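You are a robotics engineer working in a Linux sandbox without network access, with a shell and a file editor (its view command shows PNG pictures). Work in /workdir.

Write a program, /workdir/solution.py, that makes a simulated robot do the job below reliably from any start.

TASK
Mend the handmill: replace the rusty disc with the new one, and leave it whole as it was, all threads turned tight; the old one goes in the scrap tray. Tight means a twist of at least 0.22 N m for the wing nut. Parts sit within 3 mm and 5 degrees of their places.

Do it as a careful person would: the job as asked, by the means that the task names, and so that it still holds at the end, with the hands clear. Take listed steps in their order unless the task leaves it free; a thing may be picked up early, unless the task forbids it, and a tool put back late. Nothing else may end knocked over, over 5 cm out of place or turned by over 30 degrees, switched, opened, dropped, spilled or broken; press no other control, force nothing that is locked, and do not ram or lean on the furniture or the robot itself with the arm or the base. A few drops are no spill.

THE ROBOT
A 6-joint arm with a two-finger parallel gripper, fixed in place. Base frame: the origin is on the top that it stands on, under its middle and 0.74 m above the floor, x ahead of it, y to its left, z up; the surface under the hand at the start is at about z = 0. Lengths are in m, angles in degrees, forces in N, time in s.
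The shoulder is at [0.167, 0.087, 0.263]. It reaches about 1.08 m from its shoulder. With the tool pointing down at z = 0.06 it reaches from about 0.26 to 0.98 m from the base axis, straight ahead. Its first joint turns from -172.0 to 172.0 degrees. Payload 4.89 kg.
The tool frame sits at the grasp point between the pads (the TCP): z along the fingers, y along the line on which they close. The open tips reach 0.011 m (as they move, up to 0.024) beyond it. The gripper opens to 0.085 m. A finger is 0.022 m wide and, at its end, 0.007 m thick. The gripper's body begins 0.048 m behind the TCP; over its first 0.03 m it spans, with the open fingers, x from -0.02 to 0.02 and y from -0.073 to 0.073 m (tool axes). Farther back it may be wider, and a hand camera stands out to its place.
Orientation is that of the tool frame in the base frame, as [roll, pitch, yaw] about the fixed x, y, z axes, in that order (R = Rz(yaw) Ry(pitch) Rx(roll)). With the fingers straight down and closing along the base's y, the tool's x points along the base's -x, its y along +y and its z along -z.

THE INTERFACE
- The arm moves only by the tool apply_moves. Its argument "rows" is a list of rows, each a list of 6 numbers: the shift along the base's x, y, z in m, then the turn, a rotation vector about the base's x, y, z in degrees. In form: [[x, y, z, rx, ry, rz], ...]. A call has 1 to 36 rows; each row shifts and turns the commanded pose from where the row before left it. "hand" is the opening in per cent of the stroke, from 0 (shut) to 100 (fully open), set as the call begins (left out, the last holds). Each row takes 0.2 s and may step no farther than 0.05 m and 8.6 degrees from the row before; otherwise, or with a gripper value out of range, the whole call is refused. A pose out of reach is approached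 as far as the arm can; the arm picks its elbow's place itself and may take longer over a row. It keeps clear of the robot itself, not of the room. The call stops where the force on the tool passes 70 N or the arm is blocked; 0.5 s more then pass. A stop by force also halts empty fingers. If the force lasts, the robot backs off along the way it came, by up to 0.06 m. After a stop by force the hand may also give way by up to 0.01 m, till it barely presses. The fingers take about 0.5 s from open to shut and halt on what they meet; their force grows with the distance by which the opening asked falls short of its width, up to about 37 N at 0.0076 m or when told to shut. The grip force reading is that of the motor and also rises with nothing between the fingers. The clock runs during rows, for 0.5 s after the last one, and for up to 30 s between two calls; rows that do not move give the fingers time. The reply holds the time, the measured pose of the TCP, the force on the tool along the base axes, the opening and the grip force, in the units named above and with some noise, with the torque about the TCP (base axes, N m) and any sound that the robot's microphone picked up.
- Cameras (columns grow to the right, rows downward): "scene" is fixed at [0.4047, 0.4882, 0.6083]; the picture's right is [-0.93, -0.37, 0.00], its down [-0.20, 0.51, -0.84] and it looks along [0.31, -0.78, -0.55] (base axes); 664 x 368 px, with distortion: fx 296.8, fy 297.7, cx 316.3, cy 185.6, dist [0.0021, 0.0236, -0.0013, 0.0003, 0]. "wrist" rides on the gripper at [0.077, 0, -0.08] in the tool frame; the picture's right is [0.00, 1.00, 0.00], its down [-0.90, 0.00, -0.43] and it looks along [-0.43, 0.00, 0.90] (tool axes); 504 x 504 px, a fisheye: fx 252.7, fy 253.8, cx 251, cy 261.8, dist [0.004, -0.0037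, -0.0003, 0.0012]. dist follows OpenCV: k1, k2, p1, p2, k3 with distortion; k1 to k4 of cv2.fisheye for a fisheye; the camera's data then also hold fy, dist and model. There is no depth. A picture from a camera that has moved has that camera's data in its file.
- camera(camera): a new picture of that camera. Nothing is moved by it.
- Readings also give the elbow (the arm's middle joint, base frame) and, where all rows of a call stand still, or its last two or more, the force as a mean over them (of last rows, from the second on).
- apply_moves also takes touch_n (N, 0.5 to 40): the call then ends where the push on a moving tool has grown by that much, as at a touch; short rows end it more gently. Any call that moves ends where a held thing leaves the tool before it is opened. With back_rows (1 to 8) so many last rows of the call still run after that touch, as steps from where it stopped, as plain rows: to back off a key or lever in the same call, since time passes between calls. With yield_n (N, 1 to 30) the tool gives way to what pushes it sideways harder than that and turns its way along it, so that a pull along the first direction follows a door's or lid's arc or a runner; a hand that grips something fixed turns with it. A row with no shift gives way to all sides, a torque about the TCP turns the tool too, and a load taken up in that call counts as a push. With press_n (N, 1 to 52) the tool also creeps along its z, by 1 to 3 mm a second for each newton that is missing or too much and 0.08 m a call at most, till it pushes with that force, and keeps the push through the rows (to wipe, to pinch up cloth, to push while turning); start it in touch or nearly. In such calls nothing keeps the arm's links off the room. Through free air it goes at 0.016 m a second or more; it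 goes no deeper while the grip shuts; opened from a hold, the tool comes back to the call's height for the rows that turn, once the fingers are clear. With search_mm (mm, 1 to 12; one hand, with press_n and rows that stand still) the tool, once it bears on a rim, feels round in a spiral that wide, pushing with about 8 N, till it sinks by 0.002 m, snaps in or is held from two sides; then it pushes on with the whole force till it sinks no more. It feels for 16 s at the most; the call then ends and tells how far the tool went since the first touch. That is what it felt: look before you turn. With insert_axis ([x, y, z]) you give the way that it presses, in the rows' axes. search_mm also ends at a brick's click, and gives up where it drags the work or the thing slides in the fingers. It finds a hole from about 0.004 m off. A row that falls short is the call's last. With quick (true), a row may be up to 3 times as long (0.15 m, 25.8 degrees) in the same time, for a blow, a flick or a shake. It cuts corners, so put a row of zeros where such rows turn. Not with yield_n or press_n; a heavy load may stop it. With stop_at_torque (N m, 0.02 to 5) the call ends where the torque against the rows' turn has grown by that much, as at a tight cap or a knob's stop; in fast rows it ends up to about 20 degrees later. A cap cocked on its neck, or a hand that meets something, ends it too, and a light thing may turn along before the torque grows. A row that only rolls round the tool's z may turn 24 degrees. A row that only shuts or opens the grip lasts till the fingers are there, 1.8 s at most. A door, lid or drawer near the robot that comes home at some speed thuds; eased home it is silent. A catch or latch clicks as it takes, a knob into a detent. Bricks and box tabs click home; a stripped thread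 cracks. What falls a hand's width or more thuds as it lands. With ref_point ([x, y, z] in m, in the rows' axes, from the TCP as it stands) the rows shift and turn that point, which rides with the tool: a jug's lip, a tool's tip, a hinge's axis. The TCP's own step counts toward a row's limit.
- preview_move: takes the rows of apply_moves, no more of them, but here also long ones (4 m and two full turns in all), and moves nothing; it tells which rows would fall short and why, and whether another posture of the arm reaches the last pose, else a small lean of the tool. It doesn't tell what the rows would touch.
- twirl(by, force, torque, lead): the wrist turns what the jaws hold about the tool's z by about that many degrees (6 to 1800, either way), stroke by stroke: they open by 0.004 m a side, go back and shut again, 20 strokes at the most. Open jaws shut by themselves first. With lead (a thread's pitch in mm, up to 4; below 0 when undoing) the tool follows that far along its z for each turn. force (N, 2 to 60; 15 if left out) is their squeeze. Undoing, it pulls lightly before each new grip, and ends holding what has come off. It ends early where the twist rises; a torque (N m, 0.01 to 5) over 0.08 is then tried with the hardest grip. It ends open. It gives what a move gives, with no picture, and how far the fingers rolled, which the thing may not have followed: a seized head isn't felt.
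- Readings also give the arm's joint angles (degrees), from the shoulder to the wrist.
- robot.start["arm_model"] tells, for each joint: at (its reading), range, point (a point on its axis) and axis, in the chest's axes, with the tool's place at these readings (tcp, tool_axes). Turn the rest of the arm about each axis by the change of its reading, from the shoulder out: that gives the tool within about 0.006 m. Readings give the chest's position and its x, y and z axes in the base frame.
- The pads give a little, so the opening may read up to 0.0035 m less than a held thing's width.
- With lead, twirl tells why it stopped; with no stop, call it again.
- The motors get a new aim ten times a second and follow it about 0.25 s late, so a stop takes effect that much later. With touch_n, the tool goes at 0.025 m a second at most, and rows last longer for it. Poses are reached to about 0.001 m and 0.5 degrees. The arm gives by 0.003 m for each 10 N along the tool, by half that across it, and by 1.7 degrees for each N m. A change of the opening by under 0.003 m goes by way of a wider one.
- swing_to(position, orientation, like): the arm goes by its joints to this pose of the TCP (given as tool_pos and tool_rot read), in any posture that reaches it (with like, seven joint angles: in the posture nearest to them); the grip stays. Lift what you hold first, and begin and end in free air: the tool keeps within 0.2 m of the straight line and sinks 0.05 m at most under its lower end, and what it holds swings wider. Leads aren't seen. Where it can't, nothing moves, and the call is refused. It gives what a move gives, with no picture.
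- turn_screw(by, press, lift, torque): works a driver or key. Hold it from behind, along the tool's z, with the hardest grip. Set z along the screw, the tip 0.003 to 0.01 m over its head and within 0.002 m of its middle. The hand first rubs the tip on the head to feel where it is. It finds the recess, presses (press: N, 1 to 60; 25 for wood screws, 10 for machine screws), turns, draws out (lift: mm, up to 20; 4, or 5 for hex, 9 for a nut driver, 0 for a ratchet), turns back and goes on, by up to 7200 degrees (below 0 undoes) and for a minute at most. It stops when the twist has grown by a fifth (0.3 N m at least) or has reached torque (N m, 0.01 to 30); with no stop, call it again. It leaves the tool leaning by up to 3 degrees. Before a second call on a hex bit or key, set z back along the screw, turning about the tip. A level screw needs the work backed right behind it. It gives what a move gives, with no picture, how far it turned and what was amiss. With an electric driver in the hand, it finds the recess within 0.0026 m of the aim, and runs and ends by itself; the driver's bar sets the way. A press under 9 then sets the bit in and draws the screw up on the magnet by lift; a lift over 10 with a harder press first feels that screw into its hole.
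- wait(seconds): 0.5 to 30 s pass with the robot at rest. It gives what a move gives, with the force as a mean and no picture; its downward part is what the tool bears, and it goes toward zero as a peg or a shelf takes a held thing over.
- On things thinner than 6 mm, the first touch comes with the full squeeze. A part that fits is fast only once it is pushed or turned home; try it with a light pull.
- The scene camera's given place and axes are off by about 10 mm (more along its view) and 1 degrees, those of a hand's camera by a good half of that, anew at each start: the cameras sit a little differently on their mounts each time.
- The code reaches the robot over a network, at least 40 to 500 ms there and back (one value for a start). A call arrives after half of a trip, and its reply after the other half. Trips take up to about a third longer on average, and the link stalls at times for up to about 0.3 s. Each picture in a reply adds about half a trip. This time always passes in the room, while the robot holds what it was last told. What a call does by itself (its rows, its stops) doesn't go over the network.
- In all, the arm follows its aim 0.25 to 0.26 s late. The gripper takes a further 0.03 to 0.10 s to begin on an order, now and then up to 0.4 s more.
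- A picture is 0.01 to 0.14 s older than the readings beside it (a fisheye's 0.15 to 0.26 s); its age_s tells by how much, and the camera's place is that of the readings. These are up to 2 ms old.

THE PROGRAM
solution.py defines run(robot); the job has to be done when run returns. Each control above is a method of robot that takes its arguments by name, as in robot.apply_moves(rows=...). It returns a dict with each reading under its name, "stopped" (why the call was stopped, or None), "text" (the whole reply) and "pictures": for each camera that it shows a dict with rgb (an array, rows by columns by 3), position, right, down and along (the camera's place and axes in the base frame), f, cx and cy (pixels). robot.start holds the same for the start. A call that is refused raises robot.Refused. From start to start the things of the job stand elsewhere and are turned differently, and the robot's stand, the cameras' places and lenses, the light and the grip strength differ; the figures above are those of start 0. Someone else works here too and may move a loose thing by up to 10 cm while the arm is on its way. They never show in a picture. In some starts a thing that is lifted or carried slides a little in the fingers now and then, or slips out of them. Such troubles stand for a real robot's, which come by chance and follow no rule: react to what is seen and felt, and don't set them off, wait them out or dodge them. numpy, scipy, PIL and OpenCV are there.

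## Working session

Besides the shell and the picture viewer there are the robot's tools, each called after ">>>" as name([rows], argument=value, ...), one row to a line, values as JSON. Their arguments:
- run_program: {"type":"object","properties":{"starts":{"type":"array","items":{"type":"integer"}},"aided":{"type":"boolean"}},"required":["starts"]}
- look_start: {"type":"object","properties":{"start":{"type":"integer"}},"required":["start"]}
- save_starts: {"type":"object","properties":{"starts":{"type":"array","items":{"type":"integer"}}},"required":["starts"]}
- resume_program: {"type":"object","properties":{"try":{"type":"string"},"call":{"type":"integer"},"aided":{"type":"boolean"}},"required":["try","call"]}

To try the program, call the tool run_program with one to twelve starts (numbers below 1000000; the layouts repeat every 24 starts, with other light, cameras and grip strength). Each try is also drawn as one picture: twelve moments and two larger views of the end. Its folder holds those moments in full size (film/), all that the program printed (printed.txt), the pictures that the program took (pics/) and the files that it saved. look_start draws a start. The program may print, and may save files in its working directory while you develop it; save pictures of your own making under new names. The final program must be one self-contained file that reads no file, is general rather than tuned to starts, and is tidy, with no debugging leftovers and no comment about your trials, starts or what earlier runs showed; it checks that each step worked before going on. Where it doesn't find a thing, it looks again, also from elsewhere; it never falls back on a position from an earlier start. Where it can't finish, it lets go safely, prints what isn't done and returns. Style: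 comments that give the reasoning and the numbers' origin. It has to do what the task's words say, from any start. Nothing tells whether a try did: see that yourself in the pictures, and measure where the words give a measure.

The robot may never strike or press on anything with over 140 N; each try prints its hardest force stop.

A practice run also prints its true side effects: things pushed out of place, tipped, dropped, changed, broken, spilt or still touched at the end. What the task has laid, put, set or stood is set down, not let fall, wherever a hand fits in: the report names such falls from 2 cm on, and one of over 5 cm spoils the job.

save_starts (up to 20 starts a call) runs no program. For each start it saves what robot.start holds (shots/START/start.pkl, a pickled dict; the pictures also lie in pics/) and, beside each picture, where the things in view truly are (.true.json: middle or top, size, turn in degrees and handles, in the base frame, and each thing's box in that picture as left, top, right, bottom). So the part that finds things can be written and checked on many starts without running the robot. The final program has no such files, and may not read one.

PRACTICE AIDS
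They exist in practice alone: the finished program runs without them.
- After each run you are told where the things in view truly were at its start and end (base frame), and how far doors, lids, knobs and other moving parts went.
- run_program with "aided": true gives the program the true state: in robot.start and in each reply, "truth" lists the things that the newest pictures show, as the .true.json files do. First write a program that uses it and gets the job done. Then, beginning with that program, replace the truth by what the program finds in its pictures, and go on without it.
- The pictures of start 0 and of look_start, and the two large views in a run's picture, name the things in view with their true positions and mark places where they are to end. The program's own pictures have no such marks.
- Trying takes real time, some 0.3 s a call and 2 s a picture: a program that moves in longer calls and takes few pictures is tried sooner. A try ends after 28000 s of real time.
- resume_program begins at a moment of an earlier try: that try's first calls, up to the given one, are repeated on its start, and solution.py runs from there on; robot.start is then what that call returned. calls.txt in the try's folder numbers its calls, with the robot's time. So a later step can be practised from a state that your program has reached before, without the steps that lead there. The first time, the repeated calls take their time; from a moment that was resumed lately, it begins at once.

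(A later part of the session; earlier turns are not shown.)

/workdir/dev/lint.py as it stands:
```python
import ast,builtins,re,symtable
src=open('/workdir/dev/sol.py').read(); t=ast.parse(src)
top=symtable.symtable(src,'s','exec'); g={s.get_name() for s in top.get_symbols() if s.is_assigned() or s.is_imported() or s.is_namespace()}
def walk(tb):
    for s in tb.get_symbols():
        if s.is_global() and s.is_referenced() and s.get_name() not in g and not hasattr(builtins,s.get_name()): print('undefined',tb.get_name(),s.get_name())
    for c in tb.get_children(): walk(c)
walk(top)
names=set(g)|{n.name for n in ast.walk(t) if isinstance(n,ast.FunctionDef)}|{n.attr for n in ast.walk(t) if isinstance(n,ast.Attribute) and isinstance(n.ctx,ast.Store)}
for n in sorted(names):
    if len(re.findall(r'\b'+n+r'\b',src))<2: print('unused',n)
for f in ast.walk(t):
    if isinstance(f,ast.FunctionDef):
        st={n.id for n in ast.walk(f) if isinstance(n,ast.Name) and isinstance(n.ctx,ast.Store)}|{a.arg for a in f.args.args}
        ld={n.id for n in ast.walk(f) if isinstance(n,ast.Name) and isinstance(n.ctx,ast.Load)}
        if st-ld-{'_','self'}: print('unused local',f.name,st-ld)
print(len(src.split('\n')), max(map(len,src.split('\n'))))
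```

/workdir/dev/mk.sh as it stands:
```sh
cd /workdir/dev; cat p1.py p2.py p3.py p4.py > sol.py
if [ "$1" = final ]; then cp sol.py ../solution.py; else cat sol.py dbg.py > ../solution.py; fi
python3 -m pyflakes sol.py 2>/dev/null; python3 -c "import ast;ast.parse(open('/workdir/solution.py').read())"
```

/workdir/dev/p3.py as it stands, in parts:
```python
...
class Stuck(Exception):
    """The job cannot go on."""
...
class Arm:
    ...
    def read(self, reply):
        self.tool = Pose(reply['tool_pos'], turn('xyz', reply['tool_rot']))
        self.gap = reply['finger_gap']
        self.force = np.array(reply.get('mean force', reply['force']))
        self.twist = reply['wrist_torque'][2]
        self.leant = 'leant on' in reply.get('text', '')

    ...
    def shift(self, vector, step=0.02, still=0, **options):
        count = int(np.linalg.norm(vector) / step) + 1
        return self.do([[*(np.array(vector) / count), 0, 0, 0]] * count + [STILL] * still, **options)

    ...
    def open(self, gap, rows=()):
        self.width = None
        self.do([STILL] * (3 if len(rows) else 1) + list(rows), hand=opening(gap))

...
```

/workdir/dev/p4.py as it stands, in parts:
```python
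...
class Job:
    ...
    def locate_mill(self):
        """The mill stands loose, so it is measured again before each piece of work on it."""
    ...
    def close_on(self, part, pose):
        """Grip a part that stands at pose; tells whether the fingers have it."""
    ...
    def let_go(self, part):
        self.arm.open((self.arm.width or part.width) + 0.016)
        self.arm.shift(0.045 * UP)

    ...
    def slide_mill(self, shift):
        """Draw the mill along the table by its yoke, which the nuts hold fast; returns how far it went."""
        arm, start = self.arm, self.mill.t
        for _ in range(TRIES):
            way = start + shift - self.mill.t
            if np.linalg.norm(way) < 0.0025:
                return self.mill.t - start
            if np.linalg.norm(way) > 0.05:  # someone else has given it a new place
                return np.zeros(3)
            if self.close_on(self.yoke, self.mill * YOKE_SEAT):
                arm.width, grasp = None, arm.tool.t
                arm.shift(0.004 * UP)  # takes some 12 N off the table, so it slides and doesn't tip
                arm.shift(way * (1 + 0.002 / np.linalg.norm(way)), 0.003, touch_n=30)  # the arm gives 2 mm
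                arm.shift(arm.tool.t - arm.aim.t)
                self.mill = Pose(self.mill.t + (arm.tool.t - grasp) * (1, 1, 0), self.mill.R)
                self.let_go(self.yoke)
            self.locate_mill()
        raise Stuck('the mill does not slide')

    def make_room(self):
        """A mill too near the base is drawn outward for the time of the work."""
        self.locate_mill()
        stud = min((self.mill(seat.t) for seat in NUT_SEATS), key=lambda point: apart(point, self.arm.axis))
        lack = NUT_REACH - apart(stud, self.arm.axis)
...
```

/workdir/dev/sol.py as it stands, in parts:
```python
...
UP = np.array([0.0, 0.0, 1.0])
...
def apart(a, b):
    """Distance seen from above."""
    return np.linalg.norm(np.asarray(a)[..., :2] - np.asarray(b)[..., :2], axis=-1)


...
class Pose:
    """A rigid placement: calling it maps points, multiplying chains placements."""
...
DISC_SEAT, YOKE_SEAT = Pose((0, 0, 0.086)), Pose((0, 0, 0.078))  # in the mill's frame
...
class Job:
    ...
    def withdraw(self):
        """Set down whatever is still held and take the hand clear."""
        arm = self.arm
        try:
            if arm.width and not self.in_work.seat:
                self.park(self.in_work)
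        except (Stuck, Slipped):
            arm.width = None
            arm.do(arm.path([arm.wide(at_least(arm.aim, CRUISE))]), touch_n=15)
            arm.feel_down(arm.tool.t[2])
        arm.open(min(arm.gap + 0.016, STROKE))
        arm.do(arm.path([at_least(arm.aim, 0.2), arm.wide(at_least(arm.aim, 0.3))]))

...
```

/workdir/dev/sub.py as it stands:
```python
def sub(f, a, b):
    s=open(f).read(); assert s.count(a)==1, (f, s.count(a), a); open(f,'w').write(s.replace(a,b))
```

```bash
cd /workdir; sed -n '/survey:/,$p' runs/035_start1014/log.txt | grep -v "look_at" | cut -c1-215 | head -48; for s in 1008 1013; do echo; grep -E "slide_mill n|slide_mill:" runs/035_start$s/log.txt | cut -c1-200; done
```

```text
36s survey: fix [ 2.4  3.8  8.8 12.3  6.9 -6.2] tray <288.0 -149.0 0.0 y80.0 t0.0> new <370.0 438.0 5.0 y0.0 t0.0>
    fit <298.8 167.0 0.0 y-126.9 t0.0> 0.56
50s locate_mill: <298.8 167.0 0.0 y-126.9 t0.0> err [-0.6 -0.7  0. ] 0.1
  #37 53s make_room.slide_mill.close_on.travel n6 dz-26.8 rz4 hand=30.6 -> [297.8 167.9 194. ] j-134.9 F[-0.1 -0.1  0. ] T[0.0, 0.0, -0.01] g25.6/0 
  #38 55s make_room.slide_mill.close_on.feel_down n7 dz-30.0 rz0 touch=5 -> [299.  167.1 161.6] j-135.1 F[ 0.3  0.7 -0.3] T[-0.01, -0.03, 0.0] g25.6/0 
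  #39 56s make_room.slide_mill.close_on.grip n3 dz0.0 rz0 hand=0 -> [299.3 167.5 161.8] j-135.1 F[1.1 1.3 0.3] T[0.0, 0.0, 0.07] g7.5/45 
56s close_on: yoke True
  #40 57s make_room.slide_mill n1 dz4.0 rz0  -> [299.2 167.4 161.8] j-135.2 F[  4.6   5.4 -11.7] T[0.16, -0.13, 0.04] g7.5/45 
  #41 59s make_room.slide_mill n6 dz0.0 rz0 touch=30 -> [303.2 171.5 161.6] j-134.3 F[ 7.   8.3 -0.3] T[0.18, -0.09, -0.01] g7.5/45 stopped in row 4: TOUCH
  #42 60s make_room.slide_mill n1 dz0.0 rz0  -> [303.1 171.5 161.6] j-134.3 F[ 6.8  8.9 -0. ] T[0.14, -0.12, 0.0] g7.5/44 
  #43 61s make_room.slide_mill.let_go.open n1 dz0.0 rz0 hand=28.2 -> [303.2 171.5 161.6] j-134.3 F[-0.2  0.2  0. ] T[-0.02, -0.02, 0.0] g23.5/0 
  #44 62s make_room.slide_mill.let_go n3 dz45.0 rz0  -> [299.5 169.5 206.1] j-134.2 F[ 0.2  0.8 -0.5] T[-0.01, 0.01, -0.02] g23.5/0 
    fit <302.4 171.5 0.0 y-128.1 t0.0> 0.56
66s locate_mill: <302.4 171.5 0.0 y-128.1 t0.0> err [-1.1 -0.4 -0. ] -0.1
  #53 68s make_room.slide_mill.close_on.travel n6 dz-27.0 rz3 hand=30.6 -> [300.5 170.4 192.6] j-133.3 F[ 0.6 -0.2 -1.3] T[0.0, 0.01, -0.03] g25.7/0 
  #54 70s make_room.slide_mill.close_on.feel_down n7 dz-30.0 rz0 touch=5 -> [300.6 169.5 162.6] j-133.5 F[-1.1  0.  -0.1] T[0.02, 0.02, 0.02] g25.7/0 
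  #55 72s make_room.slide_mill.close_on.grip n3 dz0.0 rz0 hand=0 -> [301.9 171.8 162.9] j-133.5 F[ 3.6  6.4 -0.1] T[0.21, -0.14, -0.01] g7.7/45 
72s close_on: yoke True
  #56 73s make_room.slide_mill n1 dz4.0 rz0  -> [301.  171.3 163. ] j-133.6 F[ 2.9  7.6 -9.3] T[0.15, -0.1, 0.01] g7.7/45 
  #57 75s make_room.slide_mill n4 dz0.0 rz0 touch=30 -> [305.9 172.7 162.6] j-133.0 F[7.1 2.4 1.1] T[0.02, -0.14, 0.07] g7.7/44 stopped in row 4: TOUCH
  #58 76s make_room.slide_mill n1 dz0.0 rz0  -> [305.9 172.7 162.6] j-133.1 F[7.4 2.1 0.2] T[0.08, -0.11, -0.02] g7.7/45 
  #59 77s make_room.slide_mill.let_go.open n1 dz0.0 rz0 hand=28.2 -> [305.9 172.7 162.6] j-133.1 F[0.2 0.3 0.1] T[0.0, -0.02, -0.03] g23.8/0 
  #60 78s make_room.slide_mill.let_go n3 dz45.0 rz0  -> [304.1 170.6 206.6] j-133.5 F[-0.8 -0.1 -0.2] T[-0.01, 0.01, 0.0] g23.8/0 
    fit <305.0 172.3 0.0 y-127.8 t0.0> 0.56
81s locate_mill: <305.0 172.3 0.0 y-127.8 t0.0> err [-0.5 -0.6 -0. ] 0.2
  #69 84s make_room.slide_mill.close_on.travel n6 dz-26.8 rz3 hand=30.6 -> [303.5 169.2 195.2] j-134.2 F[ 0.4  0.4 -0.2] T[-0.01, 0.01, 0.0] g25.5/0 
  #70 86s make_room.slide_mill.close_on.feel_down n7 dz-30.0 rz0 touch=5 -> [302.4 171.9 164.3] j-133.6 F[0.5 0.1 0. ] T[-0.01, -0.01, 0.0] g25.5/0 
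  #71 88s make_room.slide_mill.close_on.grip n3 dz0.0 rz0 hand=0 -> [303.6 173.7 164.3] j-133.6 F[3.  5.8 0.1] T[0.13, -0.07, -0.01] g7.4/45 
88s close_on: yoke True
  #72 89s make_room.slide_mill n1 dz4.0 rz0  -> [303.6 173.7 164.3] j-133.5 F[ 6.   4.3 -9.9] T[0.17, -0.09, 0.03] g7.4/45 
  #73 90s make_room.slide_mill n3 dz0.0 rz0 touch=30 -> [307.  174.3 164. ] j-133.1 F[-10.8  -3.5  -6.3] T[-0.01, 0.17, -0.05] g7.4/45 
  #74 91s make_room.slide_mill n1 dz-3.6 rz0  -> [306.7 174.3 164. ] j-132.9 F[ 2.5 -3.   0.3] T[-0.06, -0.01, -0.01] g7.4/45 
  #75 92s make_room.slide_mill.let_go.open n1 dz0.0 rz0 hand=28.2 -> [305.5 175.5 164.1] j-133.1 F[ 0.5 -0.7 -0.2] T[-0.01, -0.01, -0.02] g23.8/0 
  #76 93s make_room.slide_mill.let_go n3 dz45.0 rz0  -> [303.9 174.8 210.9] j-133.2 F[0.8 0.4 0.2] T[-0.01, -0.01, -0.01] g23.8/0 
    fit <307.0 173.0 0.0 y-127.8 t0.0> 0.58
97s locate_mill: <307.0 173.0 0.0 y-127.8 t0.0> err [-0.5  0.2 -0. ] 0.2
  #85 100s make_room.slide_mill.close_on.travel n6 dz-27.3 rz3 hand=30.6 -> [308.  173.2 193.9] j-133.4 F[ 0.9  1.  -0.8] T[-0.02, -0.01, 0.02] g26.3/0 
  #86 102s make_room.slide_mill.close_on.feel_down n7 dz-30.0 rz0 touch=5 -> [305.3 173.2 161.9] j-133.4 F[ 0.6  0.5 -0.6] T[0.0, -0.01, 0.02] g26.3/0 
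  #87 103s make_room.slide_mill.close_on.grip n3 dz0.0 rz0 hand=0 -> [306.3 174.  162.2] j-133.4 F[2.9 3.5 0.4] T[0.02, -0.03, -0.04] g7.6/44 
103s close_on: yoke True
  #88 104s make_room.slide_mill n1 dz4.0 rz0  -> [306.2 174.  162.2] j-133.4 F[  7.3   5.5 -12.3] T[0.14, -0.12, -0.05] g7.6/45 
  #89 105s make_room.slide_mill n3 dz0.0 rz0 touch=30 -> [306.6 174.1 162.2] j-133.3 F[-13.   -1.7  -5.3] T[0.02, 0.16, -0.04] g7.6/44 
  #90 106s make_room.slide_mill n1 dz-5.0 rz0  -> [306.2 174.  162.2] j-133.3 F[3.1 3.7 0.4] T[0.05, 0.0, -0.01] g7.6/45 
  #91 108s make_room.slide_mill.let_go.open n1 dz0.0 rz0 hand=28.2 -> [306.2 174.  162.2] j-133.3 F[ 0.2  0.  -0.1] T[-0.02, 0.01, -0.01] g23.7/0 
  #92 109s make_room.slide_mill.let_go n3 dz45.0 rz0  -> [304.1 172.9 208. ] j-133.6 F[0.3 0.1 0.3] T[0.01, -0.01, 0.03] g23.7/0 
    fit <306.9 173.0 0.0 y-127.7 t0.0> 0.58
112s locate_mill: <306.9 173.0 0.0 y-127.7 t0.0> err [-0.6  0.2 -0. ] 0.3
  #101 115s make_room.slide_mill.close_on.travel n6 dz-27.1 rz3 hand=30.6 -> [306.3 172.5 191. ] j-133.8 F[-0.3  0.1 -0.4] T[0.02, -0.01, -0.04] g26.5/0 

  #40 53s make_room.slide_mill n1 dz4.0 rz0  -> [325.  -63.7 163.3] j-141.3 F[  0.2  -4.1 -11.5] T[-0.06, 0.04, 0.04] g7.7/39 
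  #41 56s make_room.slide_mill n11 dz0.0 rz0 touch=30 -> [352.9 -72.9 163.4] j-138.5 F[-10.8   5.1  -4.6] T[0.06, 0.22, -0.03] g7.7/39 
  #42 57s make_room.slide_mill n1 dz-3.7 rz0  -> [352.7 -72.8 163.4] j-138.7 F[0.2 0.5 0. ] T[0.06, 0.05, -0.08] g7.7/38 
  #56 71s make_room.slide_mill n1 dz4.0 rz0  -> [352.  -69.4 162.2] j-136.6 F[  1.9  -2.3 -11.7] T[-0.07, -0.04, 0.02] g7.8/38 
  #57 72s make_room.slide_mill n3 dz0.0 rz0 touch=30 -> [354.4 -72.5 162.5] j-137.3 F[ -0.2   7.7 -11.3] T[0.2, 0.0, 0.02] g7.8/39 
  #58 73s make_room.slide_mill n1 dz-4.6 rz0  -> [354.4 -72.3 162.5] j-136.8 F[-0.9  0.8  0. ] T[0.04, 0.05, -0.02] g7.8/39 
80s slide_mill:  
  #485 819s put_back.slide_mill n1 dz4.0 rz0  -> [355.5 -72.6 163.4] j44.7 F[  2.3  -1.6 -12.6] T[-0.09, -0.06, -0.01] g7.7/39 
  #486 822s put_back.slide_mill n11 dz0.0 rz0 touch=30 -> [325.8 -61.8 163.8] j41.4 F[  7.6  -0.3 -10.4] T[-0.1, -0.13, 0.28] g7.7/39 
  #487 823s put_back.slide_mill n1 dz-3.4 rz0  -> [325.9 -61.7 163.8] j41.8 F[ 0.2 -3.9  0.3] T[-0.07, 0.0, 0.22] g7.7/38 
832s slide_mill:  

  #40 51s make_room.slide_mill n1 dz4.0 rz0  -> [339.3  19.3 163. ] j50.5 F[  3.   -0.4 -11.8] T[-0.04, -0.09, 0.03] g7.8/25 
  #41 54s make_room.slide_mill n11 dz0.0 rz0 touch=30 -> [363.7  20.3 164.2] j53.1 F[-16.7   0.5  -1.3] T[0.05, 0.35, 0.0] g7.8/24 
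  #42 54s make_room.slide_mill n1 dz-2.9 rz0  -> [363.1  20.4 164.2] j52.8 F[-1.2  0.8  0.7] T[0.04, 0.05, 0.0] g7.8/24 
  #56 66s make_room.slide_mill n1 dz4.0 rz0  -> [362.3  22.7 162.3] j55.2 F[  3.1  -0.8 -13.5] T[-0.03, -0.06, -0.03] g7.7/25 
  #57 68s make_room.slide_mill n3 dz0.0 rz0 touch=30 -> [365.5  20.5 163.2] j54.8 F[-11.    6.2  -7.7] T[0.14, 0.21, 0.0] g7.7/24 
  #58 68s make_room.slide_mill n1 dz-3.8 rz0  -> [365.2  20.6 163.3] j54.9 F[-1.3  3.6 -0.5] T[0.1, 0.04, -0.04] g7.7/25 
  #72 82s make_room.slide_mill n1 dz4.0 rz0  -> [365.2  21.7 162. ] j55.5 F[  2.1  -0.5 -11.3] T[0.02, -0.08, 0.01] g7.4/25 
  #73 82s make_room.slide_mill n2 dz0.0 rz0 touch=30 -> [366.   20.9 162.9] j55.2 F[-8.6  8.8 -8.6] T[0.14, 0.18, -0.01] g7.4/25 
  #74 83s make_room.slide_mill n1 dz-4.0 rz0  -> [365.8  21.  162.9] j55.4 F[-1.8  0.2  0.2] T[0.07, 0.08, 0.02] g7.4/25 
89s slide_mill:  
  #473 805s put_back.slide_mill n1 dz4.0 rz0  -> [365.   22.3 162.8] j55.6 F[  3.8  -1.9 -12.1] T[-0.02, -0.1, -0.01] g7.9/24 
  #474 807s put_back.slide_mill n10 dz0.0 rz0 touch=30 -> [341.2  20.8 166.8] j52.2 F[15.4  2.1 -4.7] T[0.09, -0.33, 0.13] g7.9/25 
  #475 808s put_back.slide_mill n1 dz-0.1 rz0  -> [344.1  21.8 165. ] j52.9 F[12.8  1.1 -6.5] T[0.06, -0.18, 0.12] g7.9/24 
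  #489 822s put_back.slide_mill n1 dz4.0 rz0  -> [345.7  21.8 163. ] j50.4 F[  3.4  -2.2 -11.7] T[-0.04, -0.06, 0.04] g7.6/24 
  #490 823s put_back.slide_mill n3 dz0.0 rz0 touch=30 -> [339.2  20.9 163.8] j49.2 F[ 7.8  4.7 -9.2] T[0.09, -0.18, 0.0] g7.6/25 
  #491 824s put_back.slide_mill n1 dz-3.3 rz0  -> [339.4  21.  163.8] j49.4 F[ 0.6  4.  -0.7] T[0.07, -0.02, -0.02] g7.6/25 
829s slide_mill:  
```

```bash
cd /workdir/dev; python3 - <<'E'
from sub import sub
sub('p4.py','''            way = start + shift - self.mill.t
            if np.linalg.norm(way) < 0.0025:
                return self.mill.t - start
            if np.linalg.norm(way) > 0.05:  # someone else has given it a new place
                return np.zeros(3)
            if self.close_on(self.yoke, self.mill * YOKE_SEAT):
                arm.width, grasp = None, arm.tool.t
                arm.shift(0.004 * UP)  # takes some 12 N off the table, so it slides and doesn't tip
                arm.shift(way * (1 + 0.002 / np.linalg.norm(way)), 0.003, touch_n=30)  # the arm gives 2 mm
                arm.shift(arm.tool.t - arm.aim.t)
                self.mill = Pose(self.mill.t + (arm.tool.t - grasp) * (1, 1, 0), self.mill.R)
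                self.let_go(self.yoke)
            self.locate_mill()
        raise Stuck('the mill does not slide')
''','''            way = start + shift - self.mill.t
            if np.linalg.norm(way) < 0.003:
                break
            if np.linalg.norm(way) > 0.055:  # someone else has given it a new place
                return np.zeros(3)
            if self.close_on(self.yoke, self.mill * YOKE_SEAT):
                arm.width, grasp = None, arm.tool.t
                arm.shift(0.004 * UP)  # takes some 12 N off the table, so it slides and doesn't tip
                for _ in range(4):  # the arm gives by some 5 mm before the mill follows
                    if apart(arm.tool.t, grasp + way) > 0.0015:
                        arm.shift((grasp + way - arm.tool.t) * (1, 1, 0), 0.003, touch_n=40)
                arm.shift(arm.tool.t - arm.aim.t)
                self.mill = Pose(self.mill.t + (arm.tool.t - grasp) * (1, 1, 0), self.mill.R)
                self.let_go(self.yoke)
            self.locate_mill()
        if apart(self.mill.t, start + shift) > 0.012:
            raise Stuck('the mill does not slide')
        return self.mill.t - start
''')
E
sh mk.sh; python3 lint.py; cd ..; for s in runs/035_*; do echo $s $(grep -c RAISED $s/log.txt) $(grep -cE "leant|thud|crack" $s/log.txt) $(grep -E "^[0-9]+s (close_on|take|sits_well|fit_part|screw_on|unscrew|scrap|set_down|start_thread):.* False" $s/log.txt | awk '{print $2 $3}' | tr '\n' ' '); done
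```

```text
unused __call__
unused __mul__
unused run
1402 109
runs/035_start1008 0 0 sits_well:wing start_thread:wing screw_on:wing sits_well:wing
runs/035_start1009 3 1 take:yoke sits_well:yoke close_on:wing take:wing
runs/035_start1010 0 0
runs/035_start1011 0 0
runs/035_start1012 0 0
runs/035_start1013 0 0
runs/035_start1014 2 0
runs/035_start1015 0 0
runs/035_start1016 0 0 set_down:rusty close_on:wing take:wing
runs/035_start1017 2 0 close_on:wing take:wing
runs/035_start1018 0 0 close_on:wing take:wing
runs/035_start1019 0 0
```

>>> run_program(starts=[1014,1038,1037,1032,1020,1021,1022,1023,1025,1026,1027,1028], aided=true)

```text
start 1014: the program ran to its end; ended at 830 s after 477 calls; force stops 0; side effects: none; picture: runs/036_start1014/film.png
truly, at the start (base frame, m): handmill body middle [0.307, 0.162, 0.07], turned -127.0 degrees; new disc middle [0.37, 0.434, 0.023], turned 79.0 degrees; mill yoke middle [0.299, 0.168, 0.117], turned -127.0 degrees; wing nut middle [0.338, 0.219, 0.14], turned -127.0 degrees; wing nut middle [0.261, 0.116, 0.14], turned -127.0 degrees; rusty disc middle [0.299, 0.168, 0.099], turned -127.0 degrees; scrap tray top [0.283, -0.161, 0.004], turned -99.0 degrees; mill leaflet middle [0.578, -0.105, 0.133], turned -91.0 degrees
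truly, at the end (base frame, m): handmill body middle [0.307, 0.162, 0.07], turned -127.0 degrees; new disc middle [0.299, 0.168, 0.099], turned 53.0 degrees; mill yoke middle [0.299, 0.169, 0.117], turned -127.0 degrees; wing nut middle [0.337, 0.219, 0.14], turned -126.0 degrees; wing nut middle [0.26, 0.117, 0.14], turned -138.0 degrees; rusty disc middle [0.303, -0.165, 0.017], turned 120.0 degrees; scrap tray top [0.283, -0.161, 0.004], turned -99.0 degrees; mill parts board middle [0.229, 0.496, 0.005], turned -97.0 degrees
The mill is mended.
t 829.5 calls 477

start 1038: the program ran to its end; ended at 778 s after 474 calls; force stops 0; side effects: none; picture: runs/036_start1038/film.png
truly, at the start (base frame, m): handmill body middle [0.307, 0.162, 0.07], turned -127.0 degrees; new disc middle [0.37, 0.434, 0.023], turned 79.0 degrees; mill yoke middle [0.299, 0.168, 0.117], turned -127.0 degrees; wing nut middle [0.337, 0.219, 0.14], turned -127.0 degrees; wing nut middle [0.261, 0.117, 0.14], turned -127.0 degrees; rusty disc middle [0.299, 0.168, 0.099], turned -127.0 degrees; scrap tray top [0.283, -0.161, 0.004], turned -99.0 degrees; mill leaflet middle [0.578, -0.105, 0.133], turned -91.0 degrees
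truly, at the end (base frame, m): handmill body middle [0.305, 0.163, 0.07], turned -126.0 degrees; new disc middle [0.297, 0.169, 0.099], turned 54.0 degrees; mill yoke middle [0.297, 0.17, 0.117], turned -126.0 degrees; wing nut middle [0.335, 0.22, 0.14], turned -121.0 degrees; wing nut middle [0.259, 0.117, 0.14], turned 42.0 degrees; rusty disc middle [0.298, -0.162, 0.017], turned 150.0 degrees; scrap tray top [0.283, -0.161, 0.004], turned -99.0 degrees; mill parts board middle [0.229, 0.496, 0.005], turned -97.0 degrees
The mill is mended.
t 778.1 calls 474

start 1037: the program ran to its end; ended at 870 s after 487 calls; force stops 0; side effects: none; picture: runs/036_start1037/film.png
truly, at the start (base frame, m): handmill body middle [0.342, 0.011, 0.07], turned -165.0 degrees; new disc middle [0.558, 0.185, 0.022], turned -28.0 degrees; mill yoke middle [0.339, 0.02, 0.117], turned -165.0 degrees; wing nut middle [0.401, 0.037, 0.14], turned -165.0 degrees; wing nut middle [0.277, 0.004, 0.14], turned -165.0 degrees; rusty disc middle [0.339, 0.02, 0.099], turned -165.0 degrees; scrap tray top [0.214, -0.245, 0.004], turned -144.0 degrees; mill leaflet middle [0.408, -0.38, 0.133], turned -133.0 degrees
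truly, at the end (base frame, m): handmill body middle [0.341, 0.012, 0.07], turned -164.0 degrees; new disc middle [0.339, 0.022, 0.099], turned -74.0 degrees; mill yoke middle [0.339, 0.022, 0.117], turned -164.0 degrees; wing nut middle [0.4, 0.039, 0.14], turned 29.0 degrees; wing nut middle [0.277, 0.004, 0.14], turned 13.0 degrees; rusty disc middle [0.22, -0.241, 0.017], turned 150.0 degrees; scrap tray top [0.214, -0.245, 0.004], turned -144.0 degrees; mill parts board middle [0.608, 0.32, 0.005], turned -125.0 degrees
The mill is mended.
t 869.7 calls 487

start 1032: the program ran to its end; ended at 899 s after 493 calls; force stops 0; side effects: none; picture: runs/036_start1032/film.png
truly, at the start (base frame, m): handmill body middle [0.326, -0.073, 0.07], turned -172.0 degrees; new disc middle [0.732, 0.078, 0.023], turned 100.0 degrees; mill yoke middle [0.325, -0.064, 0.117], turned -172.0 degrees; wing nut middle [0.388, -0.054, 0.14], turned -172.0 degrees; wing nut middle [0.261, -0.073, 0.14], turned -172.0 degrees; rusty disc middle [0.325, -0.064, 0.099], turned -172.0 degrees; scrap tray top [0.109, -0.283, 0.004], turned -164.0 degrees; mill leaflet middle [0.314, -0.506, 0.133], turned -136.0 degrees
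truly, at the end (base frame, m): handmill body middle [0.327, -0.072, 0.07], turned -169.0 degrees; new disc middle [0.325, -0.062, 0.099], turned 101.0 degrees; mill yoke middle [0.326, -0.062, 0.117], turned -169.0 degrees; wing nut middle [0.387, -0.05, 0.14], turned -167.0 degrees; wing nut middle [0.262, -0.074, 0.14], turned -14.0 degrees; rusty disc middle [0.12, -0.28, 0.017], turned 31.0 degrees; scrap tray top [0.109, -0.283, 0.004], turned -164.0 degrees; mill parts board middle [0.669, 0.076, 0.005], turned -113.0 degrees
The mill is mended.
t 898.9 calls 493

start 1020: the program ran to its end; ended at 740 s after 432 calls; force stops 0; side effects: none; picture: runs/036_start1020/film.png
truly, at the start (base frame, m): handmill body middle [0.492, -0.132, 0.07], turned -74.0 degrees; new disc middle [0.438, 0.155, 0.023], turned -139.0 degrees; mill yoke middle [0.483, -0.135, 0.117], turned -74.0 degrees; wing nut middle [0.465, -0.074, 0.14], turned -74.0 degrees; wing nut middle [0.501, -0.196, 0.14], turned -74.0 degrees; rusty disc middle [0.483, -0.135, 0.099], turned -74.0 degrees; scrap tray top [0.715, -0.304, 0.004], turned -35.0 degrees; mill parts board middle [0.365, 0.191, 0.005], turned -36.0 degrees
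truly, at the end (base frame, m): handmill body middle [0.492, -0.132, 0.07], turned -74.0 degrees; new disc middle [0.483, -0.134, 0.099], turned -164.0 degrees; mill yoke middle [0.483, -0.134, 0.117], turned -74.0 degrees; wing nut middle [0.465, -0.073, 0.14], turned 11.0 degrees; wing nut middle [0.5, -0.196, 0.14], turned 179.0 degrees; rusty disc middle [0.715, -0.302, 0.017], turned -90.0 degrees; scrap tray top [0.715, -0.304, 0.004], turned -35.0 degrees; scrap tray middle [0.715, -0.304, 0.014], turned -35.0 degrees; mill leaflet middle [0.881, -0.088, 0.133], turned -54.0 degrees
The mill is mended.
t 740.0 calls 432

start 1021: the program ran to its end; ended at 906 s after 431 calls; force stops 0; side effects: none; picture: runs/036_start1021/film.png
truly, at the start (base frame, m): handmill body middle [0.507, -0.167, 0.07], turned -52.0 degrees; new disc middle [0.504, 0.086, 0.013], turned -136.0 degrees; mill yoke middle [0.499, -0.173, 0.117], turned -52.0 degrees; wing nut middle [0.46, -0.123, 0.14], turned -52.0 degrees; wing nut middle [0.539, -0.224, 0.14], turned -52.0 degrees; rusty disc middle [0.499, -0.173, 0.099], turned -52.0 degrees; scrap tray top [0.658, -0.372, 0.004], turned -31.0 degrees
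truly, at the end (base frame, m): handmill body middle [0.507, -0.167, 0.07], turned -52.0 degrees; new disc middle [0.499, -0.173, 0.099], turned -142.0 degrees; mill yoke middle [0.5, -0.174, 0.117], turned -52.0 degrees; wing nut middle [0.46, -0.123, 0.14], turned -174.0 degrees; wing nut middle [0.539, -0.223, 0.14], turned 171.0 degrees; rusty disc middle [0.658, -0.371, 0.017], turned -60.0 degrees; scrap tray top [0.658, -0.372, 0.004], turned -31.0 degrees; scrap tray middle [0.658, -0.372, 0.014], turned -31.0 degrees; mill leaflet middle [0.87, -0.113, 0.133], turned -36.0 degrees
The mill is mended.
t 906.1 calls 431

start 1022: the program ran to its end; ended at 828 s after 434 calls; force stops 0; side effects: none; picture: runs/036_start1022/film.png
truly, at the start (base frame, m): handmill body middle [0.268, -0.346, 0.07], turned -70.0 degrees; new disc middle [0.427, -0.024, 0.023], turned 69.0 degrees; mill yoke middle [0.258, -0.349, 0.117], turned -70.0 degrees; wing nut middle [0.236, -0.289, 0.14], turned -70.0 degrees; wing nut middle [0.28, -0.41, 0.14], turned -70.0 degrees; rusty disc middle [0.258, -0.349, 0.099], turned -70.0 degrees; scrap tray top [0.212, -0.625, 0.004], turned -73.0 degrees; scrap tray middle [0.212, -0.625, 0.014], turned -73.0 degrees
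truly, at the end (base frame, m): handmill body middle [0.268, -0.345, 0.07], turned -70.0 degrees; new disc middle [0.258, -0.349, 0.099], turned 20.0 degrees; mill yoke middle [0.259, -0.348, 0.117], turned -70.0 degrees; wing nut middle [0.236, -0.288, 0.14], turned -40.0 degrees; wing nut middle [0.28, -0.408, 0.14], turned 139.0 degrees; rusty disc middle [0.211, -0.626, 0.017], turned -90.0 degrees; scrap tray top [0.212, -0.625, 0.004], turned -73.0 degrees; scrap tray middle [0.212, -0.625, 0.014], turned -73.0 degrees; mill leaflet middle [0.564, -0.628, 0.133], turned -94.0 degrees
The mill is mended.
t 827.8 calls 434

start 1023: the program ran to its end; ended at 1000 s after 495 calls; force stops 0; side effects: none; picture: runs/036_start1023/film.png
truly, at the start (base frame, m): handmill body middle [0.349, -0.082, 0.07], turned -135.0 degrees; new disc middle [0.566, -0.002, 0.013], turned 45.0 degrees; mill yoke middle [0.342, -0.075, 0.117], turned -135.0 degrees; wing nut middle [0.387, -0.03, 0.14], turned -135.0 degrees; wing nut middle [0.297, -0.121, 0.14], turned -135.0 degrees; rusty disc middle [0.342, -0.075, 0.099], turned -135.0 degrees; scrap tray top [0.21, -0.269, 0.004], turned -155.0 degrees; mill leaflet middle [0.442, -0.358, 0.133], turned -132.0 degrees
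truly, at the end (base frame, m): handmill body middle [0.347, -0.081, 0.07], turned -135.0 degrees; new disc middle [0.34, -0.074, 0.099], turned -44.0 degrees; mill yoke middle [0.341, -0.073, 0.117], turned -135.0 degrees; wing nut middle [0.386, -0.029, 0.14], turned 10.0 degrees; wing nut middle [0.295, -0.119, 0.14], turned 164.0 degrees; rusty disc middle [0.211, -0.269, 0.017], turned -177.0 degrees; scrap tray top [0.21, -0.269, 0.004], turned -155.0 degrees; mill leaflet middle [0.442, -0.358, 0.133], turned -132.0 degrees; mill parts board middle [0.633, 0.273, 0.005], turned -150.0 degrees
The mill is mended.
t 1000.2 calls 495

start 1025: the program ran to its end; ended at 725 s after 441 calls; force stops 0; side effects: none; picture: runs/036_start1025/film.png
truly, at the start (base frame, m): handmill body middle [0.376, -0.296, 0.07], turned 171.0 degrees; new disc middle [0.664, -0.384, 0.023], turned -149.0 degrees; mill yoke middle [0.377, -0.286, 0.117], turned 171.0 degrees; wing nut middle [0.44, -0.296, 0.14], turned 171.0 degrees; wing nut middle [0.314, -0.275, 0.14], turned 171.0 degrees; rusty disc middle [0.377, -0.286, 0.099], turned 171.0 degrees; scrap tray top [0.121, -0.267, 0.004], turned 159.0 degrees; mill leaflet middle [0.157, -0.571, 0.133], turned 176.0 degrees; scrap tray middle [0.121, -0.267, 0.014], turned 159.0 degrees
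truly, at the end (base frame, m): handmill body middle [0.376, -0.295, 0.07], turned 170.0 degrees; new disc middle [0.377, -0.285, 0.099], turned 173.0 degrees; mill yoke middle [0.377, -0.286, 0.117], turned 171.0 degrees; wing nut middle [0.44, -0.296, 0.14], turned 169.0 degrees; wing nut middle [0.314, -0.275, 0.14], turned -28.0 degrees; rusty disc middle [0.118, -0.28, 0.017], turned 93.0 degrees; scrap tray top [0.121, -0.267, 0.004], turned 159.0 degrees; mill leaflet middle [0.157, -0.571, 0.133], turned 176.0 degrees; scrap tray middle [0.121, -0.267, 0.014], turned 159.0 degrees
The mill is mended.
t 725.3 calls 441

start 1026: the program ran to its end; ended at 744 s after 461 calls; force stops 0; side effects: none; picture: runs/036_start1026/film.png
truly, at the start (base frame, m): handmill body middle [0.424, -0.317, 0.07], turned 180.0 degrees; new disc middle [0.668, -0.338, 0.023], turned 36.0 degrees; mill yoke middle [0.424, -0.307, 0.117], turned 180.0 degrees; wing nut middle [0.488, -0.307, 0.14], turned 180.0 degrees; wing nut middle [0.36, -0.307, 0.14], turned 180.0 degrees; rusty disc middle [0.424, -0.307, 0.099], turned 180.0 degrees; scrap tray top [0.146, -0.286, 0.004], turned -145.0 degrees
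truly, at the end (base frame, m): handmill body middle [0.424, -0.316, 0.07], turned 180.0 degrees; new disc middle [0.424, -0.307, 0.099], turned -1.0 degrees; mill yoke middle [0.424, -0.307, 0.117], turned -180.0 degrees; wing nut middle [0.488, -0.307, 0.14], turned 168.0 degrees; wing nut middle [0.36, -0.306, 0.14], turned -23.0 degrees; rusty disc middle [0.149, -0.288, 0.017], turned 90.0 degrees; scrap tray top [0.146, -0.286, 0.004], turned -145.0 degrees; scrap tray middle [0.146, -0.286, 0.014], turned -145.0 degrees; mill leaflet middle [0.048, -0.555, 0.133], turned 172.0 degrees
The mill is mended.
t 744.4 calls 461

start 1027: the program ran to its end; ended at 800 s after 461 calls; force stops 0; side effects: none; picture: runs/036_start1027/film.png
truly, at the start (base frame, m): handmill body middle [0.376, -0.199, 0.07], turned 166.0 degrees; new disc middle [0.646, -0.35, 0.023], turned 99.0 degrees; mill yoke middle [0.379, -0.19, 0.117], turned 166.0 degrees; wing nut middle [0.441, -0.206, 0.14], turned 166.0 degrees; wing nut middle [0.317, -0.174, 0.14], turned 166.0 degrees; rusty disc middle [0.379, -0.19, 0.099], turned 166.0 degrees; scrap tray top [0.125, -0.281, 0.004], turned 175.0 degrees; scrap tray middle [0.125, -0.281, 0.014], turned 175.0 degrees
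truly, at the end (base frame, m): handmill body middle [0.375, -0.198, 0.07], turned 165.0 degrees; new disc middle [0.378, -0.188, 0.099], turned 76.0 degrees; mill yoke middle [0.377, -0.188, 0.117], turned 165.0 degrees; wing nut middle [0.439, -0.205, 0.14], turned 172.0 degrees; wing nut middle [0.316, -0.172, 0.14], turned -24.0 degrees; rusty disc middle [0.125, -0.282, 0.017], turned 90.0 degrees; scrap tray top [0.125, -0.281, 0.004], turned 175.0 degrees; scrap tray middle [0.125, -0.281, 0.014], turned 175.0 degrees; mill leaflet middle [0.069, -0.538, 0.133], turned 164.0 degrees
The mill is mended.
t 799.6 calls 461

start 1028: the program ran to its end; ended at 773 s after 449 calls; force stops 0; side effects: none; picture: runs/036_start1028/film.png
truly, at the start (base frame, m): handmill body middle [0.39, -0.191, 0.07], turned -177.0 degrees; new disc middle [0.611, -0.199, 0.023], turned 10.0 degrees; mill yoke middle [0.389, -0.181, 0.117], turned -177.0 degrees; wing nut middle [0.453, -0.178, 0.14], turned -177.0 degrees; wing nut middle [0.325, -0.184, 0.14], turned -177.0 degrees; rusty disc middle [0.389, -0.181, 0.099], turned -177.0 degrees; scrap tray top [0.159, -0.302, 0.004], turned -162.0 degrees; mill parts board middle [0.684, -0.216, 0.005], turned -177.0 degrees
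truly, at the end (base frame, m): handmill body middle [0.389, -0.191, 0.07], turned -178.0 degrees; new disc middle [0.389, -0.181, 0.099], turned 3.0 degrees; mill yoke middle [0.39, -0.182, 0.117], turned -178.0 degrees; wing nut middle [0.453, -0.178, 0.14], turned 176.0 degrees; wing nut middle [0.325, -0.183, 0.14], turned -21.0 degrees; rusty disc middle [0.161, -0.302, 0.017], turned 150.0 degrees; scrap tray top [0.159, -0.302, 0.004], turned -162.0 degrees; scrap tray middle [0.159, -0.302, 0.014], turned -162.0 degrees; mill leaflet middle [0.129, -0.532, 0.133], turned -175.0 degrees
The mill is mended.
t 773.2 calls 449
```

```bash
cd /workdir; cat > dev/sum.py <<'E'
import sys,re,glob
for d in sorted(glob.glob(f'/workdir/runs/{sys.argv[1]}_*')):
    L=open(d+'/log.txt').read().split('\n'); tw=[]
    for i,l in enumerate(L):
        if 'run_down:' in l and 'True' in l:
            m=re.search(r'T\[.*?, .*?, (.*?)\]',L[i-1]); tw.append(float(m[1]))
    F=max(max(abs(float(x)) for x in m[1].split()) for l in L if (m:=re.search(r' F\[(.*?)\]',l)))
    bad=[' '.join(l.split()[1:3]) for l in L if re.match(r'\d+s (close_on|sits_well|fit_part|screw_on|unscrew|scrap|set_down|start_thread):.* False',l)]
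    lost=[l.split('lose: ')[1][:9] for l in L if 's lose:' in l]
    print(d[-4:],tw,'Fmax',F,'leant' if any('leant' in l for l in L) else '',[w for w in ('thud','crack') if any(w in l for l in L)],'lost',lost,bad)
E
python3 dev/sum.py 035; python3 dev/sum.py 036
```

```text
1008 [0.6, 0.59] Fmax 12.6  [] lost [] ['sits_well: wing', 'start_thread: wing', 'screw_on: wing', 'sits_well: wing']
1009 [0.59, 0.69] Fmax 11.4  ['thud'] lost ['yoke [([0', 'yoke [([0'] ['sits_well: yoke', 'close_on: wing']
1010 [0.74, 0.66] Fmax 10.4  [] lost [] []
1011 [0.75, 0.7] Fmax 11.5  [] lost [] []
1012 [0.61, 0.58] Fmax 9.9  [] lost [] []
1013 [0.65, 0.51] Fmax 16.7  [] lost [] []
1014 [] Fmax 13.0  [] lost [] []
1015 [0.64, 0.56] Fmax 8.7  [] lost [] []
1016 [0.51, 0.6] Fmax 11.4  [] lost [] ['set_down: rusty', 'close_on: wing']
1017 [0.56, 0.71] Fmax 8.1  [] lost ['rusty dis'] ['close_on: wing']
1018 [0.63, 0.52] Fmax 9.2  [] lost [] ['close_on: wing']
1019 [0.51, 0.77] Fmax 9.7  [] lost [] []
1014 [0.55, 0.6] Fmax 18.1  [] lost [] []
1020 [0.66, 0.73] Fmax 8.8  [] lost [] []
1021 [0.56, 0.53] Fmax 10.0  [] lost [] []
1022 [0.51, 0.59] Fmax 9.1  [] lost [] []
1023 [0.59, 0.65] Fmax 8.7  [] lost ['yoke [([0'] ['fit_part: yoke', 'sits_well: yoke']
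1025 [0.58, 0.7] Fmax 9.0  [] lost [] ['set_down: rusty']
1026 [0.69, 0.62] Fmax 8.6  [] lost [] ['sits_well: wing', 'start_thread: wing', 'screw_on: wing', 'sits_well: wing']
1027 [0.66, 0.57] Fmax 8.6  [] lost [] ['sits_well: wing', 'start_thread: wing', 'screw_on: wing', 'sits_well: wing']
1028 [0.66, 0.64] Fmax 8.9  [] lost ['yoke [([0'] []
1032 [0.65, 0.62] Fmax 15.8  [] lost [] ['close_on: wing']
1037 [0.66, 0.54] Fmax 16.5  [] lost [] []
1038 [0.62, 0.73] Fmax 19.9  [] lost [] []
```

```bash
cd /workdir; for s in 035_start1018 036_start1032 035_start1017; do echo == $s; grep -B5 -A0 -E "close_on: wing nut False" runs/$s/log.txt | cut -c1-190;  grep -A30 -E "close_on: wing nut False" runs/$s/log.txt | grep -m1 "locate:" | cut -c1-150; done; echo; grep -E "sits_well: wing nut False" runs/03[56]*/log.txt | cut -c1-190; echo;  grep -B4 -E "set_down: rusty disc False" runs/036_start1025/log.txt runs/035_start1016/log.txt -h | cut -c1-200; echo; grep -B12 "fit_part: yoke False" runs/036_start1023/log.txt | cut -c1-200
```

```text
== 035_start1018
  #291 484s take.close_on.travel n5 dz-65.5 rz-14 hand=70.6 -> [ 625.4 -202.8   66. ] j14.1 F[-0.7  0.1  0.2] T[0.01, -0.01, -0.02] g60.8/0 
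  #292 486s take.close_on.feel_down n7 dz-30.0 rz0 touch=5 -> [ 625.  -199.2   34.4] j14.4 F[-0.6 -0.7  1. ] T[0.0, 0.01, -0.04] g60.4/0 
  #293 487s take.close_on.grip n3 dz0.0 rz0 hand=35.3 -> [ 625.  -199.1   34.5] j14.4 F[-0.1 -0.2  0. ] T[-0.01, 0.0, -0.01] g29.7/0 
  #294 488s take.close_on.let_go.open n1 dz0.0 rz0 hand=68.2 -> [ 625.  -199.2   34.4] j14.4 F[ 0.2 -0.2 -0.1] T[0.03, 0.0, 0.03] g58.7/0 
  #295 490s take.close_on.let_go n3 dz45.0 rz0  -> [ 624.  -200.5   80.8] j14.2 F[ 0.1 -0.3 -0.4] T[-0.02, -0.04, 0.01] g58.8/0 
490s close_on: wing nut False
507s locate: wing nut <697.4 -193.9 10.0 y-134.6 t0.0> err [0.4 0.1 0. ] yaw -0.6 truetilt 0
== 036_start1032
  #376 687s take.close_on.travel n5 dz-66.8 rz-3 hand=70.6 -> [588.  136.5  64.8] j3.5 F[-0.4  0.7 -0.4] T[0.0, -0.01, 0.0] g60.3/0 
  #377 689s take.close_on.feel_down n7 dz-30.0 rz0 touch=5 -> [589.6 134.7  34.2] j3.3 F[ 0.6 -0.9  0.7] T[0.0, 0.01, -0.03] g60.3/0 
  #378 691s take.close_on.grip n3 dz0.0 rz0 hand=35.3 -> [589.5 134.8  34.3] j3.3 F[ 0.1  0.2 -0. ] T[0.0, -0.02, 0.01] g30.6/0 
  #379 692s take.close_on.let_go.open n1 dz0.0 rz0 hand=68.2 -> [589.5 134.8  34.3] j3.3 F[-0.1 -0.2  0.1] T[0.02, 0.02, 0.03] g58.3/0 
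  #380 693s take.close_on.let_go n3 dz45.0 rz0  -> [589.5 136.   80.4] j3.4 F[ 0.3 -0.5 -0.8] T[0.01, 0.01, -0.01] g58.3/0 
693s close_on: wing nut False
713s locate: wing nut <573.6 39.2 9.3 y-82.7 t0.0> err [ 0.6  0.2 -0.7] yaw 0.3 truetilt 0
== 035_start1017
  #376 632s take.close_on.travel n5 dz-79.8 rz8 hand=70.6 -> [ 573.8 -407.5   50.9] j22.0 F[ 0.1  0.  -0.1] T[0.01, -0.02, -0.01] g60.6/0 
  #377 634s take.close_on.feel_down n7 dz-30.0 rz0 touch=5 -> [ 573.5 -409.3   20.6] j21.8 F[ 0.   1.1 -0.1] T[-0.03, 0.0, 0.02] g60.6/0 
  #378 635s take.close_on.grip n3 dz0.0 rz0 hand=35.3 -> [ 573.8 -409.8   23.5] j21.9 F[-0.9  0.2  5.5] T[0.01, 0.08, -0.02] g29.7/0 
  #379 637s take.close_on.let_go.open n1 dz0.0 rz0 hand=68.2 -> [ 573.7 -409.6   23.5] j21.8 F[-0.1  0.2  0.3] T[-0.01, 0.03, 0.01] g57.7/0 
  #380 638s take.close_on.let_go n3 dz45.0 rz0  -> [ 573.9 -409.1   65.1] j21.9 F[ 0.  -0.2  0.2] T[0.01, 0.02, 0.01] g57.7/0 
638s close_on: wing nut False
657s locate: wing nut <548.9 -482.3 -1.1 y-158.4 t0.0> err [-0.1 -0.3 -1.1] yaw 0.6 truetilt 0

runs/035_start1008/log.txt:649s sits_well: wing nut False held <0.5 0.0 32.3 y-90.0 t180.0> share 0.78 held:err [0.1 0.8 0.4] yaw 0.2 truetilt 0
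runs/035_start1008/log.txt:651s sits_well: wing nut False held <0.5 0.0 32.3 y-90.0 t180.0> share 0.85 held:err [-0.1  0.9  0.1] yaw 0.2 truetilt 0
runs/036_start1026/log.txt:442s sits_well: wing nut False held <-0.0 0.0 32.5 y90.0 t180.0> share 0.86 held:err [-0.3  0.6 -0.1] yaw 0.3 truetilt 0
runs/036_start1026/log.txt:444s sits_well: wing nut False held <-0.0 0.0 32.5 y90.0 t180.0> share 0.85 held:err [ 0.3 -0.1 -0. ] yaw 0.3 truetilt 0
runs/036_start1027/log.txt:474s sits_well: wing nut False held <-0.1 0.0 35.4 y90.0 t180.0> share 0.78 held:err [ 0.4  0.5 -2.5] yaw -0.5 truetilt 0
runs/036_start1027/log.txt:476s sits_well: wing nut False held <-0.1 0.0 35.4 y90.0 t180.0> share 0.79 held:err [-0.3 -0.1 -2.7] yaw -0.5 truetilt 0

  #192 preview scrap.best.route n6 would fall short: row 5, 6 (row 5: the arm would meet the robot's body; short by 0.043 m and 0.0 degrees; no c
  #193 preview scrap.best.route n6 would fall short: row 5, 6 (row 5: the arm would meet the robot's body; short by 0.043 m and 0.0 degrees; no c
  #196 338s scrap.set_down.travel n13 dz-183.1 rz-22  -> [ 117.7 -278.6   67.1] j-106.5 F[ 0.1  1.  -3.1] T[-0.02, 0.01, -0.03] g32.1/32 
  #197 340s scrap.set_down.feel_down n13 dz-50.0 rz0 touch=3 -> [ 116.5 -279.6   39.8] j-106.7 F[-0.6 -0.3 -3.5] T[-0.01, -0.04, 0.03] g32.1/32 out of reach, approached as far as the arm can: row 8 (r
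340s set_down: rusty disc False
--
  #188 348s scrap.locate_tray.look_at.travel n16 dz100.1 rz-37  -> [ 178.4 -343.2  249.9] j-107.2 F[-0.2  0.2 -3.8] T[0.01, 0.0, 0.02] g31.8/24 
348s locate_tray:  
  #192 352s scrap.set_down.travel n12 dz-183.3 rz-15  -> [  69.3 -280.6   66.8] j-116.3 F[-0.5  0.  -3. ] T[0.05, 0.03, 0.01] g31.8/24 
  #193 354s scrap.set_down.feel_down n13 dz-50.0 rz0 touch=3 -> [  70.4 -280.4   42.4] j-116.1 F[ 0.4 -0.2 -2.9] T[-0.04, -0.02, 0.03] g31.8/23 out of reach, approached as far as the arm can: row 8 (r
354s set_down: rusty disc False

542s take: yoke True
  #284 549s fit_part.travel n25 dz76.8 rz-55  -> [342.7 -73.1 244.8] j2.9 F[-0.7  0.3 -2. ] T[0.0, 0.0, 0.02] g7.6/33 
549s sits_well: yoke True held <1.0 0.0 85.6 y-90.0 t180.0> share 0.73 held:err [ 0.1 -0.4  0.2] yaw 0.2 truetilt 0
  #286 551s fit_part.sink n1 dz-8.3 rz0  -> [343.8 -72.5 236.1] j3.1 F[ 0.6 -0.5 -2.3] T[-0.01, 0.0, -0.02] g7.6/32 
  #287 553s fit_part.sink.feel_down n27 dz-78.0 rz0 touch=4 -> [342.7 -73.  225.1] j2.8 F[-0.1 -0.4 -2.2] T[0.01, -0.03, -0.05] g7.6/33 stopped in row 5: TOUCH
553s sink:  0.06148726118860939
  #288 554s fit_part.sink n1 dz10.5 rz0  -> [342.5 -72.5 235.8] j2.9 F[-0.4  0.8 -3.3] T[0.01, -0.01, -0.03] g7.6/32 
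  #289 556s fit_part.sink.feel_down n27 dz-78.0 rz0 touch=4 -> [341.6 -74.  228.1] j2.7 F[ 0.   0.3 -3.1] T[-0.01, 0.06, -0.02] g5.9/32 stopped in row 4: TOUCH
  #290 572s fit_part.sink n3 dz0.0 rz0 press=8 searc=3 -> [341.2 -74.2 169.7] j2.7 F[-0.2 -1.1  2.1] T[-0.05, -0.04, -0.04] g5.9/32 the tool went since the first touch: [-0.0007, 0.0003, -0.0002] stop
  #291 573s fit_part.sink.feel_down n23 dz-66.0 rz0 touch=4 -> [341.4 -74.3 169.7] j2.7 F[ 0.1 -0.4 -1.7] T[-0.04, -0.02, 0.0] g5.9/32 stopped in row 2: TOUCH
573s sink:  0.006087261188609389
  #292 576s fit_part n10 dz76.0 rz0  -> [341.2 -73.4 246.5] j2.8 F[ 0.2 -0.8 -3.6] T[0.0, -0.03, 0.04] g5.9/32 
576s fit_part: yoke False
```

```bash
cd /workdir/dev; python3 - <<'E'
from sub import sub
sub('p4.py','''        except (Stuck, Slipped):
            arm.width = None
''','''        except (Stuck, Slipped, self.robot.Refused):  # any spot will do, but the part must not fall
            arm.width = None
''')
E
sh mk.sh final; python3 lint.py; cd ..; cmp dev/sol.py solution.py && grep -nE "open\(|pickle|truth|print\(" solution.py; grep -nE "#|\"\"\"" solution.py | grep -iE "trial|\brun\b|start [0-9]|layout|earlier|debug|was seen|test"
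```

```text
unused __call__
unused __mul__
unused run
1402 109
659:    def open(self, gap, rows=()):
875:        self.arm.open(STROKE)
1014:        self.arm.open((self.arm.width or part.width) + 0.016)
1129:        self.arm.open(part.width + 0.018)
1183:            arm.open(0.056, [[*(point - arm.aim.t), 0, 0, 0]] + roll_rows(roll - arm.roll(arm.aim)))
1375:        arm.open(min(arm.gap + 0.016, STROKE))
1393:                print(f'Stopped, as {reason}. Not done: {left}.')
1396:            print('The mill is mended.')
606:        """Run rows. Returns why they were stopped, if they were."""
```

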